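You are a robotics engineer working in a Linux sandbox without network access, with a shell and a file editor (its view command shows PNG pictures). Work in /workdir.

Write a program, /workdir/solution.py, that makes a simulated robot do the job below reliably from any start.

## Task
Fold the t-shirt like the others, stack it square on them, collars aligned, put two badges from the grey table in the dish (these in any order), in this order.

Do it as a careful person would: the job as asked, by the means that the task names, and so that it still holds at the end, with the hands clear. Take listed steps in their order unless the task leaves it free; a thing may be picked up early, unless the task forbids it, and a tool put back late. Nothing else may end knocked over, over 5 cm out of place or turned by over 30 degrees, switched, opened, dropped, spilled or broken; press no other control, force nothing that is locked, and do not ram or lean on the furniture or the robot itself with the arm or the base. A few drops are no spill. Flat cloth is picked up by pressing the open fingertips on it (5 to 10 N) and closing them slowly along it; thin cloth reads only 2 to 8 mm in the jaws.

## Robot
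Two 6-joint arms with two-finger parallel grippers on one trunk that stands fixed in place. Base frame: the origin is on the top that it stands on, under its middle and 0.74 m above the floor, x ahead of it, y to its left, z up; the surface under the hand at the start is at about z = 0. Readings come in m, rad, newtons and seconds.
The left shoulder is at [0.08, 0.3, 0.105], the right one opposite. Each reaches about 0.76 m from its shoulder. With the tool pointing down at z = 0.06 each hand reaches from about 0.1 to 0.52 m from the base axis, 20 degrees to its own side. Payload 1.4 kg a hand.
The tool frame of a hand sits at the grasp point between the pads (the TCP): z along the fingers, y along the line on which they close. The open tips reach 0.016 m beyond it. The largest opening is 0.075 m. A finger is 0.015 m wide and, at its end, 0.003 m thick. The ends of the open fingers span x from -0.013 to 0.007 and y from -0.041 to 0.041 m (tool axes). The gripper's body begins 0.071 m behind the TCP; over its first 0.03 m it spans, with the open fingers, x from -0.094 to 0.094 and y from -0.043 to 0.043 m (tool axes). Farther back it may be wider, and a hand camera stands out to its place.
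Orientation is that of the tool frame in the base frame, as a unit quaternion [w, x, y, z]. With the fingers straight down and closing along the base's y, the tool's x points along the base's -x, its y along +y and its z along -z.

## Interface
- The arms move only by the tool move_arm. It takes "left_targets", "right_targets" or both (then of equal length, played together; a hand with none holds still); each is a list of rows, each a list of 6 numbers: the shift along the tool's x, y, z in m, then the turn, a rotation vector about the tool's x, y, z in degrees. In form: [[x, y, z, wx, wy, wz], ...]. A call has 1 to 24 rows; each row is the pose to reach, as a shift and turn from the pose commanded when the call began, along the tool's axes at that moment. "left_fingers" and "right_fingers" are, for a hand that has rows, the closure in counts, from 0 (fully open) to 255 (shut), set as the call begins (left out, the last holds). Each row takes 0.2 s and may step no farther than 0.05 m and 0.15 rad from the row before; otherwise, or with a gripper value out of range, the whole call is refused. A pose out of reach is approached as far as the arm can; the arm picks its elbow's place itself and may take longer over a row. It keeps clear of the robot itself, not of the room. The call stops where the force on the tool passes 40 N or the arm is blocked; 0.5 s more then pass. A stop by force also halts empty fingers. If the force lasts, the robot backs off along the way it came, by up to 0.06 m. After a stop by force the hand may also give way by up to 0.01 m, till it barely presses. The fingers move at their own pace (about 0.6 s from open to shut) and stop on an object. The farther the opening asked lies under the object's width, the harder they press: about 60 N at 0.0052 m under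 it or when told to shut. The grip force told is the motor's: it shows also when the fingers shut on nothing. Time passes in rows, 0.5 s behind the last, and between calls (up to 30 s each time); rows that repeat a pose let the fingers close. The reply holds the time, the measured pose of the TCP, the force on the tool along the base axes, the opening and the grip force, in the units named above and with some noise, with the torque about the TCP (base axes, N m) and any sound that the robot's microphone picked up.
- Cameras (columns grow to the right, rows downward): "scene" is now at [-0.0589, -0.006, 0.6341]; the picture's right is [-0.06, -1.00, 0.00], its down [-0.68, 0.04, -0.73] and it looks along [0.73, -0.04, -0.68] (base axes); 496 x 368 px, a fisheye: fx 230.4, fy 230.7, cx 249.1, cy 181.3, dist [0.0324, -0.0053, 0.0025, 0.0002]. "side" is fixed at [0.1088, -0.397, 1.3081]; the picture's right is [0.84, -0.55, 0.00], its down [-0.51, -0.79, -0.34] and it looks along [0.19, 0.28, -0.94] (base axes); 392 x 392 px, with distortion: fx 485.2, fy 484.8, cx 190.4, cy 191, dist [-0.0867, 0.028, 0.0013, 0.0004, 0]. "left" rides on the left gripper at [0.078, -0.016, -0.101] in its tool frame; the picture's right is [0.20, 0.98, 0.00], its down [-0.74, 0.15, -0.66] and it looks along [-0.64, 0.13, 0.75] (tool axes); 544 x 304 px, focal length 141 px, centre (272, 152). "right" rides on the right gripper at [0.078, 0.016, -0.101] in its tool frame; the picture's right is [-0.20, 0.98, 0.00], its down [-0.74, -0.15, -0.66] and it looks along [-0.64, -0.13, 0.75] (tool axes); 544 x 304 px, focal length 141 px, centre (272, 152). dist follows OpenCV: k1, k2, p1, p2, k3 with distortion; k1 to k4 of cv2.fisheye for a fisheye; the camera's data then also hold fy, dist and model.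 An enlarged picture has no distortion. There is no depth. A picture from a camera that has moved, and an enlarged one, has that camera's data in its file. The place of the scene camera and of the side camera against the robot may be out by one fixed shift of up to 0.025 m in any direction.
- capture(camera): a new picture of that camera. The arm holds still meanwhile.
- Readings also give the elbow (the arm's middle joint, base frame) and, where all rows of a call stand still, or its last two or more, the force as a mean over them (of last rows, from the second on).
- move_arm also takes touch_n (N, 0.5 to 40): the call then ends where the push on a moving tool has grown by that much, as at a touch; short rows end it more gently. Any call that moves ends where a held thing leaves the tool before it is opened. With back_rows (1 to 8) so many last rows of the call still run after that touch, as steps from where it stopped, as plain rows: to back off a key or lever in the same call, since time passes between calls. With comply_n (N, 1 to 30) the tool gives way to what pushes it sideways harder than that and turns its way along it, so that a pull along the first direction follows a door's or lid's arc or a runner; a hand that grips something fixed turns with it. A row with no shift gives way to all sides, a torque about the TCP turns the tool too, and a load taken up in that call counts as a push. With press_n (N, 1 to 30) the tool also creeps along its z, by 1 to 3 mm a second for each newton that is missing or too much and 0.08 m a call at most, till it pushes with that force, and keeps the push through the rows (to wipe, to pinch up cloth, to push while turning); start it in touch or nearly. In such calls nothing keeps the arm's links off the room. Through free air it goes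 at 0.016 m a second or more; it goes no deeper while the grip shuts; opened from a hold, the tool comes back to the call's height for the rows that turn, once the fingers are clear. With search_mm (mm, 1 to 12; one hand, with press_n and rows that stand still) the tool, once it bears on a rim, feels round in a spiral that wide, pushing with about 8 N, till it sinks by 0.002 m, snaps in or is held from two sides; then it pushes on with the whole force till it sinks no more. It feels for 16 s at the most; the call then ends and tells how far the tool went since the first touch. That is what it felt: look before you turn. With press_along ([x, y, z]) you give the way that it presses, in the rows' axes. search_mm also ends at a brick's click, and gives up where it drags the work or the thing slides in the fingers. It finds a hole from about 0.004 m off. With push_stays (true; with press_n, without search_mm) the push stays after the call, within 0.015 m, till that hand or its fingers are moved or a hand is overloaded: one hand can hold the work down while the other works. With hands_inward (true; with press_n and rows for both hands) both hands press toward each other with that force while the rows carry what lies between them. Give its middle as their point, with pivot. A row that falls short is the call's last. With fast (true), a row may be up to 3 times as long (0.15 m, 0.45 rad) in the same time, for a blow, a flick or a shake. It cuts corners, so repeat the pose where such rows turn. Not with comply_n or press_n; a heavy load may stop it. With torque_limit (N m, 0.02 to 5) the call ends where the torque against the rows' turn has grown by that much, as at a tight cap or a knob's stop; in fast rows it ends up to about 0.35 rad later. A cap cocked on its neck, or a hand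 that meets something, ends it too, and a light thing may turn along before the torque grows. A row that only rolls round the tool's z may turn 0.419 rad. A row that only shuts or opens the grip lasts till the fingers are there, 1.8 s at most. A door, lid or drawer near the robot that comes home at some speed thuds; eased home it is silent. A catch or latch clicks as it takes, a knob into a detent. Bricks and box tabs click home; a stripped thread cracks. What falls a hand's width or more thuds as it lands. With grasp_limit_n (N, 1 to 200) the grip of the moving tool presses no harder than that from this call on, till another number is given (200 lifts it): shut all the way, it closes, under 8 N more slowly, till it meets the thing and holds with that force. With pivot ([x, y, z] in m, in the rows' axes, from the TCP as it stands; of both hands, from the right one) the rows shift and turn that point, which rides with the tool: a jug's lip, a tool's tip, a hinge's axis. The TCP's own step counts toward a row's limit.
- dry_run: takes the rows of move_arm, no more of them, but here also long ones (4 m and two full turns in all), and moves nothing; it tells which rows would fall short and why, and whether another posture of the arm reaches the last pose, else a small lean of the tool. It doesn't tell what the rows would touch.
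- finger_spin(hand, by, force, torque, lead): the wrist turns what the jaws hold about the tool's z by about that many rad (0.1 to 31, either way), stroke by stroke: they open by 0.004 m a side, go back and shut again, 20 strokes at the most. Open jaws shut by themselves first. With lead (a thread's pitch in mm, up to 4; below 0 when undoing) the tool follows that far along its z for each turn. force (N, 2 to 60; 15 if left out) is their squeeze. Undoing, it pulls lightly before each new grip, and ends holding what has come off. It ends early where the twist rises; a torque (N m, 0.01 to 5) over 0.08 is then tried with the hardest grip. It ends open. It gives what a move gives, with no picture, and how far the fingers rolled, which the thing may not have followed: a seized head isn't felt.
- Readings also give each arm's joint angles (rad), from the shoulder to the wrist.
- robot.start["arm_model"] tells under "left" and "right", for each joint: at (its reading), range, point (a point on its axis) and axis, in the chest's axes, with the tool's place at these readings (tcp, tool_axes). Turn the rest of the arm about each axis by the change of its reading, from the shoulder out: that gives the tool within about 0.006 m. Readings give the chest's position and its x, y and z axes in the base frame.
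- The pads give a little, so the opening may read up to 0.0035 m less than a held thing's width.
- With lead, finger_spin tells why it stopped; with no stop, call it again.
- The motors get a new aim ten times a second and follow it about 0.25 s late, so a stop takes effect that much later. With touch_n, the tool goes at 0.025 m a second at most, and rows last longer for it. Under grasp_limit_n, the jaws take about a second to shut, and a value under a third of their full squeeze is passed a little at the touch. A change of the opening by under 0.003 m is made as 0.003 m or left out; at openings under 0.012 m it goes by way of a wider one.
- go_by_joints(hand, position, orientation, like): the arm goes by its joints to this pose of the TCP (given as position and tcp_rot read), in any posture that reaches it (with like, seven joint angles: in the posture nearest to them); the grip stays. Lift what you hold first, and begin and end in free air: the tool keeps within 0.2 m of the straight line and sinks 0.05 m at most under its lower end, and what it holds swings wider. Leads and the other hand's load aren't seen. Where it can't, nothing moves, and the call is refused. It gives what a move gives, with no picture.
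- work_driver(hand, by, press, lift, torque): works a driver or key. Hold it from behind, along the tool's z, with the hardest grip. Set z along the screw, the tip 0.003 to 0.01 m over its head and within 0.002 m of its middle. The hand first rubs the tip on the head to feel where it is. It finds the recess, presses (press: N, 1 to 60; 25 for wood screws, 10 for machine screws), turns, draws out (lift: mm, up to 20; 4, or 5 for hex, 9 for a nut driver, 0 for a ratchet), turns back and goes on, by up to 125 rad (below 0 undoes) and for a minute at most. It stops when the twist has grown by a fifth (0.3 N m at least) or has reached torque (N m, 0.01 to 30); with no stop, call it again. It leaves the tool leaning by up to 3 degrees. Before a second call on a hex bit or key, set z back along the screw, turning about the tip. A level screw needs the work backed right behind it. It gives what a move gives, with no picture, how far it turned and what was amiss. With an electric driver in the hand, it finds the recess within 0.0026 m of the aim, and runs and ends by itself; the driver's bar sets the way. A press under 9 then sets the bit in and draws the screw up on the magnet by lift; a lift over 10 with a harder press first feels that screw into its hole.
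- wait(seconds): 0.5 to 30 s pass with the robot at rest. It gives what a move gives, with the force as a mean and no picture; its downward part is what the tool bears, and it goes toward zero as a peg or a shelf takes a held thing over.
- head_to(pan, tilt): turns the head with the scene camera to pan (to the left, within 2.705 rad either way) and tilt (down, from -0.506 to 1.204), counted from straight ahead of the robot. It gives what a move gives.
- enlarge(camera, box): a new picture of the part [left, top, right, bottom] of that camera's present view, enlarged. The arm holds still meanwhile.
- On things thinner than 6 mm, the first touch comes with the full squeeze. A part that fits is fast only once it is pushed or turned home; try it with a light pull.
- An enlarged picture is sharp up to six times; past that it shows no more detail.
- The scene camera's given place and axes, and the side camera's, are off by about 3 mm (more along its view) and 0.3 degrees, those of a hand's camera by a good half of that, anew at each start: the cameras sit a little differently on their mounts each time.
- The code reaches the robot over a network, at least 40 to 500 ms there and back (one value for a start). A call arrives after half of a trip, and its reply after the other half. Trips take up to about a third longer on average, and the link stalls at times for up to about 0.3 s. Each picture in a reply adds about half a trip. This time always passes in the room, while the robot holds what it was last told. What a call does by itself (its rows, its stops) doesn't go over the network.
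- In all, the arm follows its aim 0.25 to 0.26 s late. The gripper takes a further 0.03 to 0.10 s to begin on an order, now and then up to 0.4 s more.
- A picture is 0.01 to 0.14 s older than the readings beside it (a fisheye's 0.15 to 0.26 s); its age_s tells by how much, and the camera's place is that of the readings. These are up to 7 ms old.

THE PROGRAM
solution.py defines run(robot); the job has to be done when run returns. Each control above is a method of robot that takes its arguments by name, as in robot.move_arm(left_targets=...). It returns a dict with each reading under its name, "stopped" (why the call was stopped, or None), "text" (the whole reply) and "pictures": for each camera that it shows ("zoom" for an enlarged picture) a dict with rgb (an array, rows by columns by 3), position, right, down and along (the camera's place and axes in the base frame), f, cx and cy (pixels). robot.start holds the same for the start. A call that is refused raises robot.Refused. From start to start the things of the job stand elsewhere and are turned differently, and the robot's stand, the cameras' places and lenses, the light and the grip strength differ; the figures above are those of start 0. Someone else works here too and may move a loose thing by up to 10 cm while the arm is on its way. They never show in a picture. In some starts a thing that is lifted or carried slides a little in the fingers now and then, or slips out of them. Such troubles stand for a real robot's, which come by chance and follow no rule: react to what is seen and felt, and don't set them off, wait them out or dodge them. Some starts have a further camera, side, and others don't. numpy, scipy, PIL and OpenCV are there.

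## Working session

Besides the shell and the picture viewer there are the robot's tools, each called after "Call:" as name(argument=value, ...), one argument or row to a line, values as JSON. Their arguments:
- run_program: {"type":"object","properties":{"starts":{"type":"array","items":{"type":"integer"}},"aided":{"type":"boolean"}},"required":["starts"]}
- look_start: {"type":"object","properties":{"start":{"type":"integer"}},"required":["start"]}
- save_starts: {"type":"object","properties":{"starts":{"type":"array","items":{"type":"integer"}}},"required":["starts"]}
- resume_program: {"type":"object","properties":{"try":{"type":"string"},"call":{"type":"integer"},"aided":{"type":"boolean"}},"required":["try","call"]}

Start 0 reads:
time_s: 0.0
left_position: [0.3988, 0.2975, 0.132]
left_tcp_rot: [0.002, -0.002, 1.0, -0.002]
left_force: [-1.2, -0.4, -0.5]
left_wrist_torque: [-0.01, 0.0, -0.01]
left_finger_gap: 0.075
left_gripper_force: 0.1
left_joint angles: [0.005, 0.435, 0.0, 1.265, 1.438, 1.567, 0.009]
left_elbow: [0.191, 0.2991, 0.345]
right_position: [0.3995, -0.2974, 0.1308]
right_tcp_rot: [0.004, 0.002, 1.0, 0.003]
right_force: [-0.4, -0.4, -1.0]
right_wrist_torque: [0.0, 0.01, 0.02]
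right_finger_gap: 0.075
right_gripper_force: 0.0
right_joint angles: [0.003, 0.433, 0.0, 1.271, 1.429, 1.566, 0.009]
right_elbow: [0.1909, -0.2988, 0.3452]
chest position: [0.0, 0.0, 0.105]
chest axes: [[1.0, 0.0, 0.0], [0.0, 1.0, 0.0], [0.0, 0.0, 1.0]]
head pan, tilt: [-0.059, 0.749]
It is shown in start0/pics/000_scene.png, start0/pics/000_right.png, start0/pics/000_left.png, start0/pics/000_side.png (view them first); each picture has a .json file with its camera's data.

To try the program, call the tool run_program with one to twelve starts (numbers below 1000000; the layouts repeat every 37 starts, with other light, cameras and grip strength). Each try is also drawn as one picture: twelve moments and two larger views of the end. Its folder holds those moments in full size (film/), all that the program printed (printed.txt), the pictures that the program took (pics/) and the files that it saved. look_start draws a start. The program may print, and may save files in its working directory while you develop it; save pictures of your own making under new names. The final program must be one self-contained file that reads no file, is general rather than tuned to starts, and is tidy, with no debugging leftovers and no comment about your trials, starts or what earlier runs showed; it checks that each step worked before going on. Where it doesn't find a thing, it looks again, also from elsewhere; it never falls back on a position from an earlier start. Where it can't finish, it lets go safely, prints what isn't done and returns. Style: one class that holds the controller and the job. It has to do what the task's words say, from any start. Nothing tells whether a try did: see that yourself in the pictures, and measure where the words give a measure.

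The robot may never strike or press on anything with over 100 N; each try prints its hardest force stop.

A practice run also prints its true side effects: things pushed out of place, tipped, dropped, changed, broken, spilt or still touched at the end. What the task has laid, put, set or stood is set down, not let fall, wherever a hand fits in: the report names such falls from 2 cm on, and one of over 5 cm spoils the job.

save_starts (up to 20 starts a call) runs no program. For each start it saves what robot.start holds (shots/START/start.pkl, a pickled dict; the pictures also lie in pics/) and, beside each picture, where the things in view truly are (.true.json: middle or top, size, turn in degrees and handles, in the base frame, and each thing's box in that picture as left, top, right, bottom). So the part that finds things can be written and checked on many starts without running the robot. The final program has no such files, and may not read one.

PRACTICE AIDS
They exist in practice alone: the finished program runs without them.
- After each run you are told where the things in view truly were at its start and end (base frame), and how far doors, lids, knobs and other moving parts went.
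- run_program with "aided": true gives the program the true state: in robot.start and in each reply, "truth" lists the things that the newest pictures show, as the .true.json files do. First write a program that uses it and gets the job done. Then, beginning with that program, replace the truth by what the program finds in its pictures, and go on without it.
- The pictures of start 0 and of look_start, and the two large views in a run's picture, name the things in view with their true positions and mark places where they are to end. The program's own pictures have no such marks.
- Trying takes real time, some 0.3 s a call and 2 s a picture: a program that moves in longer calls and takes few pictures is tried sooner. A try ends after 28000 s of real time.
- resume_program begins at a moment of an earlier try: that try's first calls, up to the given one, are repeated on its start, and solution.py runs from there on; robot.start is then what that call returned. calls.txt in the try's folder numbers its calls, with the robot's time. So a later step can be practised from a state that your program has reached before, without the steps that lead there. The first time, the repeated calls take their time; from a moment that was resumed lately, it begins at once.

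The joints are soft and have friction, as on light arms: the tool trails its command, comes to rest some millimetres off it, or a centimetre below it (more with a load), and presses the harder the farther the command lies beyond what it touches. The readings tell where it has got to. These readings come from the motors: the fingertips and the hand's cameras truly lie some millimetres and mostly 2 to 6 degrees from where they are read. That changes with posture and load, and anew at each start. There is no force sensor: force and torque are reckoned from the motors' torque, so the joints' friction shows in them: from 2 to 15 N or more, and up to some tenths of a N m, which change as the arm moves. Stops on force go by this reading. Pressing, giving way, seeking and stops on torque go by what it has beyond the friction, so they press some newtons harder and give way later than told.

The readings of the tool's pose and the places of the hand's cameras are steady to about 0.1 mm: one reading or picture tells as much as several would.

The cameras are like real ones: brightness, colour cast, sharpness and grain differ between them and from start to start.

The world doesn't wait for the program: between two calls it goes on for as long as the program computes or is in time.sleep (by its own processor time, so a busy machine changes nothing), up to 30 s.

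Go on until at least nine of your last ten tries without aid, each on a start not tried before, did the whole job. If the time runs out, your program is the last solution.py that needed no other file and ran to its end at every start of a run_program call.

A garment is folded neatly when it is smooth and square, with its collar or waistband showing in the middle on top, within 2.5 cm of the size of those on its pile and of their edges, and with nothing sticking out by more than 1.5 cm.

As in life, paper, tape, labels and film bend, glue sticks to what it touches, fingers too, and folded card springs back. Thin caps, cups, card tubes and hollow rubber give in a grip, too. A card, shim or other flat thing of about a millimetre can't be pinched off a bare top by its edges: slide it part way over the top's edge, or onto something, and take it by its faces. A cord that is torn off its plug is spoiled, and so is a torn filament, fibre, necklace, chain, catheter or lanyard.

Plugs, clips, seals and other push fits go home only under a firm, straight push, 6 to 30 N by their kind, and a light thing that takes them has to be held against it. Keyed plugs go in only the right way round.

```bash
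cd /workdir; ls -laR . | head -50; cat start0/pics/*.json; nproc; free -g; python3 -c "import numpy, scipy, cv2, PIL; print(numpy.__version__, scipy.__version__, cv2.__version__, PIL.__version__)"; python3 --version; pip list 2>/dev/null
```

```text
.:
total 16
drwxr-xr-x  4 agent agent 4096 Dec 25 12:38 .
drwxr-xr-x 22 root  root  4096 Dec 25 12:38 ..
drwxr-xr-x  2 agent agent 4096 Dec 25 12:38 pics
drwxr-xr-x  3 agent agent 4096 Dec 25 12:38 start0

./pics:
total 8
drwxr-xr-x 2 agent agent 4096 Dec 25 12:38 .
drwxr-xr-x 4 agent agent 4096 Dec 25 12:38 ..

./start0:
total 12
drwxr-xr-x 3 agent agent 4096 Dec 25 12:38 .
drwxr-xr-x 4 agent agent 4096 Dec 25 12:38 ..
drwxr-xr-x 2 agent agent 4096 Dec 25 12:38 pics

./start0/pics:
total 964
drwxr-xr-x 2 agent agent   4096 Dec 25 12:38 .
drwxr-xr-x 3 agent agent   4096 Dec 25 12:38 ..
-rw-r--r-- 1 agent agent    197 Jan  1  1970 000_left.json
-rw-r--r-- 1 agent agent 220215 Jan  1  1970 000_left.png
-rw-r--r-- 1 agent agent    198 Jan  1  1970 000_right.json
-rw-r--r-- 1 agent agent 238592 Jan  1  1970 000_right.png
-rw-r--r-- 1 agent agent    276 Jan  1  1970 000_scene.json
-rw-r--r-- 1 agent agent 270809 Jan  1  1970 000_scene.png
-rw-r--r-- 1 agent agent    274 Jan  1  1970 000_side.json
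-rw-r--r-- 1 agent agent 224777 Jan  1  1970 000_side.png
{"position": [0.321, 0.2811, 0.2317], "right": [-0.2053, 0.9787, -0.0039], "down": [0.7354, 0.1568, 0.6592], "along": [0.6458, 0.1325, -0.752], "f": 141.3, "cx": 272.0, "cy": 152.0, "age_s": 0.039}{"position": [0.3205, -0.2821, 0.231], "right": [0.2076, 0.9782, 0.0073], "down": [0.7326, -0.1603, 0.6614], "along": [0.6482, -0.132, -0.7499], "f": 141.3, "cx": 272.0, "cy": 152.0, "age_s": 0.044}{"position": [-0.0589, -0.006, 0.6341], "right": [-0.0597, -0.9982, 0.0], "down": [-0.6792, 0.0406, -0.7328], "along": [0.7315, -0.0437, -0.6804], "f": 230.4, "cx": 249.1, "cy": 181.3, "fy": 230.7, "dist": [0.0324, -0.0053, 0.0025, 0.0002], "model": "fisheye", "age_s": 0.178}{"position": [0.1088, -0.397, 1.3081], "right": [0.8372, -0.547, 0.0], "down": [-0.5144, -0.7873, -0.3399], "along": [0.1859, 0.2846, -0.9405], "f": 485.2, "cx": 190.4, "cy": 191.0, "fy": 484.8, "dist": [-0.0867, 0.028, 0.0013, 0.0004, 0], "model": "radial", "age_s": 0.073}2
               total        used        free      shared  buff/cache   available
Mem:               3           0           3           0           0           3
Swap:              0           0           0
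2.3.5 1.16.1 4.12.0 12.3.0
Python 3.13.15
```

View /workdir/start0/pics/000_scene.png

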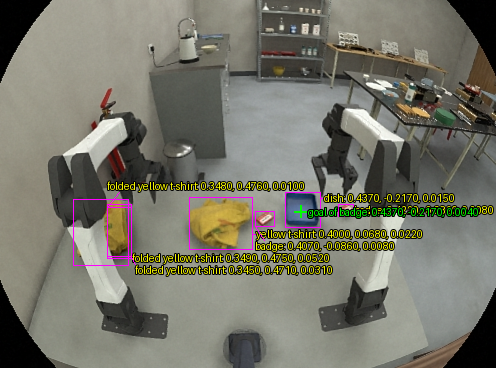

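View /workdir/start0/pics/000_side.png

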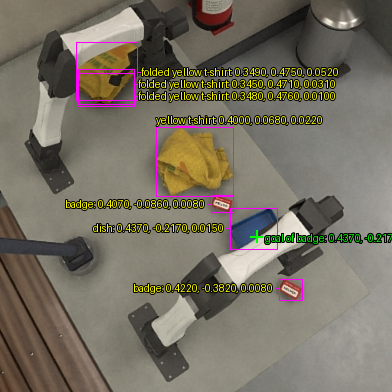

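View /workdir/start0/pics/000_left.png

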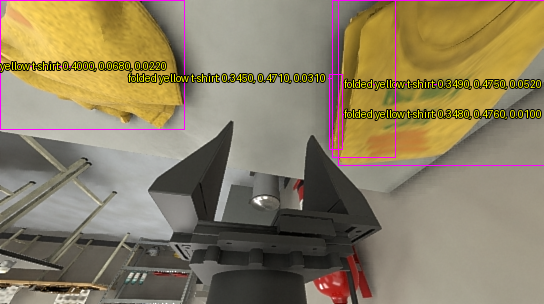

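View /workdir/start0/pics/000_right.png

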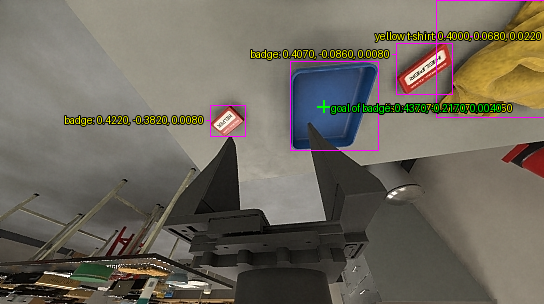

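Call:
save_starts(
  starts=[0,1,2,3,4,5,6,7,8,9,10,11,12,13,14,15,16,17,18,19],
)

```text
shots/0: start.pkl, pics/000_scene.true.json, pics/000_right.true.json, pics/000_left.true.json, pics/000_side.true.json
shots/1: start.pkl, pics/000_scene.true.json, pics/000_right.true.json, pics/000_left.true.json, pics/000_side.true.json
shots/2: start.pkl, pics/000_scene.true.json, pics/000_right.true.json, pics/000_left.true.json, pics/000_side.true.json
shots/3: start.pkl, pics/000_scene.true.json, pics/000_right.true.json, pics/000_left.true.json, pics/000_side.true.json
shots/4: start.pkl, pics/000_scene.true.json, pics/000_right.true.json, pics/000_left.true.json, pics/000_side.true.json
shots/5: start.pkl, pics/000_scene.true.json, pics/000_right.true.json, pics/000_left.true.json, pics/000_side.true.json
shots/6: start.pkl, pics/000_scene.true.json, pics/000_right.true.json, pics/000_left.true.json, pics/000_side.true.json
shots/7: start.pkl, pics/000_scene.true.json, pics/000_right.true.json, pics/000_left.true.json, pics/000_side.true.json
shots/8: start.pkl, pics/000_scene.true.json, pics/000_right.true.json, pics/000_left.true.json, pics/000_side.true.json
shots/9: start.pkl, pics/000_scene.true.json, pics/000_right.true.json, pics/000_left.true.json, pics/000_side.true.json
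shots/10: start.pkl, pics/000_scene.true.json, pics/000_right.true.json, pics/000_left.true.json, pics/000_side.true.json
shots/11: start.pkl, pics/000_scene.true.json, pics/000_right.true.json, pics/000_left.true.json, pics/000_side.true.json
shots/12: start.pkl, pics/000_scene.true.json, pics/000_right.true.json, pics/000_left.true.json, pics/000_side.true.json
shots/13: start.pkl, pics/000_scene.true.json, pics/000_right.true.json, pics/000_left.true.json, pics/000_side.true.json
shots/14: start.pkl, pics/000_scene.true.json, pics/000_right.true.json, pics/000_left.true.json, pics/000_side.true.json
shots/15: start.pkl, pics/000_scene.true.json, pics/000_right.true.json, pics/000_left.true.json, pics/000_side.true.json
shots/16: start.pkl, pics/000_scene.true.json, pics/000_right.true.json, pics/000_left.true.json, pics/000_side.true.json
shots/17: start.pkl, pics/000_scene.true.json, pics/000_right.true.json, pics/000_left.true.json, pics/000_side.true.json
shots/18: start.pkl, pics/000_scene.true.json, pics/000_right.true.json, pics/000_left.true.json, pics/000_side.true.json
shots/19: start.pkl, pics/000_scene.true.json, pics/000_right.true.json, pics/000_left.true.json, pics/000_side.true.json
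```

Call:
look_start(
  start=1,
)

```text
time_s: 0.0
left_position: [0.3999, 0.2977, 0.1094]
left_tcp_rot: [0.004, -0.002, 1.0, -0.002]
left_force: [0.4, -1.1, -0.1]
left_wrist_torque: [0.0, -0.04, 0.03]
left_finger_gap: 0.075
left_gripper_force: 0.0
left_joint angles: [0.003, 0.429, 0.0, 1.363, 1.342, 1.566, 0.007]
left_elbow: [0.19, 0.2992, 0.3451]
right_position: [0.3988, -0.2981, 0.1308]
right_tcp_rot: [0.002, 0.002, 1.0, 0.002]
right_force: [-1.6, 0.4, 0.0]
right_wrist_torque: [0.0, -0.02, 0.0]
right_finger_gap: 0.075
right_gripper_force: 0.2
right_joint angles: [0.003, 0.433, 0.0, 1.271, 1.433, 1.567, 0.007]
right_elbow: [0.1908, -0.2991, 0.3451]
chest position: [0.0, -0.0001, 0.1051]
chest axes: [[1.0, 0.0, 0.0], [0.0, 1.0, 0.0], [0.0, 0.0, 1.0]]
head pan, tilt: [0.415, 0.871]
pictures: runs/002_start1/pics/000_scene.png, runs/002_start1/pics/000_right.png, runs/002_start1/pics/000_left.png, runs/002_start1/pics/000_side.png
```

Call:
save_starts(
  starts=[20,21,22,23,24,25,26,27,28,29,30,31,32,33,34,35,36,37,38,39],
)

```text
shots/20: start.pkl, pics/000_scene.true.json, pics/000_right.true.json, pics/000_left.true.json, pics/000_side.true.json
shots/21: start.pkl, pics/000_scene.true.json, pics/000_right.true.json, pics/000_left.true.json, pics/000_side.true.json
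shots/22: start.pkl, pics/000_scene.true.json, pics/000_right.true.json, pics/000_left.true.json, pics/000_side.true.json
shots/23: start.pkl, pics/000_scene.true.json, pics/000_right.true.json, pics/000_left.true.json, pics/000_side.true.json
shots/24: start.pkl, pics/000_scene.true.json, pics/000_right.true.json, pics/000_left.true.json, pics/000_side.true.json
shots/25: start.pkl, pics/000_scene.true.json, pics/000_right.true.json, pics/000_left.true.json, pics/000_side.true.json
shots/26: start.pkl, pics/000_scene.true.json, pics/000_right.true.json, pics/000_left.true.json, pics/000_side.true.json
shots/27: start.pkl, pics/000_scene.true.json, pics/000_right.true.json, pics/000_left.true.json, pics/000_side.true.json
shots/28: start.pkl, pics/000_scene.true.json, pics/000_right.true.json, pics/000_left.true.json, pics/000_side.true.json
shots/29: start.pkl, pics/000_scene.true.json, pics/000_right.true.json, pics/000_left.true.json, pics/000_side.true.json
shots/30: start.pkl, pics/000_scene.true.json, pics/000_right.true.json, pics/000_left.true.json, pics/000_side.true.json
shots/31: start.pkl, pics/000_scene.true.json, pics/000_right.true.json, pics/000_left.true.json, pics/000_side.true.json
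shots/32: start.pkl, pics/000_scene.true.json, pics/000_right.true.json, pics/000_left.true.json, pics/000_side.true.json
shots/33: start.pkl, pics/000_scene.true.json, pics/000_right.true.json, pics/000_left.true.json, pics/000_side.true.json
shots/34: start.pkl, pics/000_scene.true.json, pics/000_right.true.json, pics/000_left.true.json, pics/000_side.true.json
shots/35: start.pkl, pics/000_scene.true.json, pics/000_right.true.json, pics/000_left.true.json, pics/000_side.true.json
shots/36: start.pkl, pics/000_scene.true.json, pics/000_right.true.json, pics/000_left.true.json, pics/000_side.true.json
shots/37: start.pkl, pics/000_scene.true.json, pics/000_right.true.json, pics/000_left.true.json, pics/000_side.true.json
shots/38: start.pkl, pics/000_scene.true.json, pics/000_right.true.json, pics/000_left.true.json, pics/000_side.true.json
shots/39: start.pkl, pics/000_scene.true.json, pics/000_right.true.json, pics/000_left.true.json, pics/000_side.true.json
```

```bash
cd /workdir; ls shots/0 shots/0/pics; cat shots/0/pics/000_side.true.json; python3 -c "
import pickle
s=pickle.load(open('shots/0/start.pkl','rb'))
for k,v in s.items():
    if k=='pictures':
        for c,p in v.items(): print(c,{a:(b if a!='rgb' else b.shape) for a,b in p.items()})
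    else: print(k,repr(v))
"
```

```text
shots/0:
pics
start.pkl

shots/0/pics:
000_left.json
000_left.png
000_left.true.json
000_right.json
000_right.png
000_right.true.json
000_scene.json
000_scene.png
000_scene.true.json
000_side.json
000_side.png
000_side.true.json
{"time_s": 0.0, "things": [{"name": "yellow t-shirt", "centre": [0.4, 0.068, 0.022], "corners": [[0.304, 0.012, 0.01], [0.481, -0.033, 0.005], [0.503, 0.11, 0.015], [0.374, 0.159, 0.016]], "top_z": 0.065, "own_corners": [[0.444, 0.102, 0.003], [0.397, 0.061, 0.002], [0.353, 0.12, 0.001], [0.47, -0.034, 0.002]], "lies_open": 0.22, "neck": [0.363, 0.023, 0.002], "box": [156, 127, 233, 196]}, {"name": "badge", "centre": [0.407, -0.086, 0.008], "size": [0.054, 0.034, 0.016], "yaw": -54.0, "tilt": 0, "foot_top_z": [0.0, 0.016], "box": [211, 195, 233, 212]}, {"name": "badge dish", "top": [0.437, -0.217, 0.004], "size": [0.124, 0.104], "yaw": -8.0}, {"name": "badge", "centre": [0.422, -0.382, 0.008], "size": [0.054, 0.034, 0.016], "yaw": -63.0, "tilt": 0, "foot_top_z": [0.0, 0.016], "box": [279, 279, 302, 300]}, {"name": "dish", "centre": [0.437, -0.217, 0.015], "size": [0.13, 0.11, 0.03], "yaw": -8.0, "tilt": 0, "foot_top_z": [0.0, 0.03], "box": [230, 208, 277, 249]}, {"name": "folded yellow t-shirt", "centre": [0.349, 0.475, 0.052], "size": [0.189, 0.229, 0.021], "yaw": 111.0, "tilt": 0, "foot_top_z": [0.042, 0.062], "box": [76, 42, 137, 100]}, {"name": "folded yellow t-shirt", "centre": [0.345, 0.471, 0.031], "size": [0.189, 0.229, 0.021], "yaw": 112.0, "tilt": 0, "foot_top_z": [0.018, 0.043], "box": [78, 69, 134, 104]}, {"name": "folded yellow t-shirt", "centre": [0.348, 0.476, 0.01], "size": [0.189, 0.229, 0.021], "yaw": 109.0, "tilt": 0, "foot_top_z": [-0.002, 0.022], "box": [77, 73, 134, 106]}]}stopped None
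text 'time_s: 0.0\nleft_position: [0.3988, 0.2975, 0.132]\nleft_tcp_rot: [0.002, -0.002, 1.0, -0.002]\nleft_force: [-1.2, -0.4, -0.5]\nleft_wrist_torque: [-0.01, 0.0, -0.01]\nleft_finger_gap: 0.075\nleft_gripper_force: 0.1\nleft_joint angles: [0.005, 0.435, 0.0, 1.265, 1.438, 1.567, 0.009]\nleft_elbow: [0.191, 0.2991, 0.345]\nright_position: [0.3995, -0.2974, 0.1308]\nright_tcp_rot: [0.004, 0.002, 1.0, 0.003]\nright_force: [-0.4, -0.4, -1.0]\nright_wrist_torque: [0.0, 0.01, 0.02]\nright_finger_gap: 0.075\nright_gripper_force: 0.0\nright_joint angles: [0.003, 0.433, 0.0, 1.271, 1.429, 1.566, 0.009]\nright_elbow: [0.1909, -0.2988, 0.3452]\nchest position: [0.0, 0.0, 0.105]\nchest axes: [[1.0, 0.0, 0.0], [0.0, 1.0, 0.0], [0.0, 0.0, 1.0]]\nhead pan, tilt: [-0.059, 0.749]'
time_s 0.0
left_position [0.3988, 0.2975, 0.132]
left_tcp_rot [0.002, -0.002, 1.0, -0.002]
left_force [-1.2, -0.4, -0.5]
left_wrist_torque [-0.01, 0.0, -0.01]
left_finger_gap 0.075
left_gripper_force 0.1
left_joint angles [0.005, 0.435, 0.0, 1.265, 1.438, 1.567, 0.009]
left_elbow [0.191, 0.2991, 0.345]
right_position [0.3995, -0.2974, 0.1308]
right_tcp_rot [0.004, 0.002, 1.0, 0.003]
right_force [-0.4, -0.4, -1.0]
right_wrist_torque [0.0, 0.01, 0.02]
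right_finger_gap 0.075
right_gripper_force 0.0
right_joint angles [0.003, 0.433, 0.0, 1.271, 1.429, 1.566, 0.009]
right_elbow [0.1909, -0.2988, 0.3452]
chest position [0.0, 0.0, 0.105]
chest axes [[1.0, 0.0, 0.0], [0.0, 1.0, 0.0], [0.0, 0.0, 1.0]]
head pan, tilt [-0.059, 0.749]
scene {'position': array([-0.0589, -0.006 ,  0.6341]), 'right': array([-0.0597, -0.9982,  0.    ]), 'down': array([-0.6792,  0.0406, -0.7328]), 'along': array([ 0.7315, -0.0437, -0.6804]), 'f': 230.4, 'cx': 249.1, 'cy': 181.3, 'fy': 230.7, 'dist': array([ 0.0324, -0.0053,  0.0025,  0.0002]), 'model': 'fisheye', 'age_s': 0.178, 'rgb': (368, 496, 3)}
right {'position': array([ 0.3205, -0.2821,  0.231 ]), 'right': array([0.2076, 0.9782, 0.0073]), 'down': array([ 0.7326, -0.1603,  0.6614]), 'along': array([ 0.6482, -0.132 , -0.7499]), 'f': 141.3, 'cx': 272.0, 'cy': 152.0, 'age_s': 0.044, 'rgb': (304, 544, 3)}
left {'position': array([0.321 , 0.2811, 0.2317]), 'right': array([-0.2053,  0.9787, -0.0039]), 'down': array([0.7354, 0.1568, 0.6592]), 'along': array([ 0.6458,  0.1325, -0.752 ]), 'f': 141.3, 'cx': 272.0, 'cy': 152.0, 'age_s': 0.039, 'rgb': (304, 544, 3)}
side {'position': array([ 0.1088, -0.397 ,  1.3081]), 'right': array([ 0.8372, -0.547 ,  0.    ]), 'down': array([-0.5144, -0.7873, -0.3399]), 'along': array([ 0.1859,  0.2846, -0.9405]), 'f': 485.2, 'cx': 190.4, 'cy': 191.0, 'fy': 484.8, 'dist': array([-0.0867,  0.028 ,  0.0013,  0.0004,  0.    ]), 'model': 'radial', 'age_s': 0.073, 'rgb': (392, 392, 3)}
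arm_model {'left': {'at': [0.00471, 0.43441, 0.0, 1.26554, 1.43745, 1.56678, 0.00838], 'range': [[-2.58309, 3.01942], [-1.53589, 2.05949], [0.0, 0.0], [0.03491, 3.05433], [-1.53589, 1.53589], [0.03491, 3.10669], [-2.05949, 2.05949]], 'point': [[0.06, 0.3, -0.0409], [0.08, 0.2999, 0.0], [0.08, 0.2999, 0.0], [0.1911, 0.2994, 0.2395], [0.4418, 0.2982, 0.2675], [0.4816, 0.298, 0.1937], [0.4423, 0.2981, 0.1582]], 'axis': [[0.0, 0.0, -1.0], [0.0047, 1.0, 0.0], [0.0, 0.0, 0.0], [0.0047, 1.0, 0.0], [0.0047, 1.0, 0.0], [1.0, -0.0047, 0.0044], [-0.0044, 0.0041, 1.0]], 'slides': [False, False, False, False, False, False, False], 'tcp': [0.3988, 0.2974, 0.027], 'tool_axes': [[-1.0, -0.0037, -0.0043], [-0.0037, 1.0, -0.0041], [0.0044, -0.0041, -1.0]]}, 'right': {'at': [0.00419, 0.43354, 0.0, 1.27077, 1.42925, 1.56626, 0.00803], 'range': [[-2.58309, 3.01942], [-1.53589, 2.05949], [0.0, 0.0], [0.03491, 3.05433], [-1.53589, 1.53589], [0.03491, 3.10669], [-2.05949, 2.05949]], 'point': [[0.06, -0.3, -0.0409], [0.08, -0.2999, 0.0], [0.08, -0.2999, 0.0], [0.1909, -0.2994, 0.2396], [0.4417, -0.2984, 0.2665], [0.4818, -0.2982, 0.1928], [0.4426, -0.2982, 0.1572]], 'axis': [[0.0, 0.0, 1.0], [-0.0042, 1.0, 0.0], [0.0, 0.0, 0.0], [-0.0042, 1.0, 0.0], [-0.0042, 1.0, 0.0], [-1.0, -0.0042, -0.0081], [0.0081, 0.0046, -1.0]], 'slides': [False, False, False, False, False, False, False], 'tcp': [0.3996, -0.2974, 0.0258], 'tool_axes': [[-1.0, 0.0039, -0.0081], [0.0038, 1.0, 0.0046], [0.0081, 0.0046, -1.0]]}}
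```

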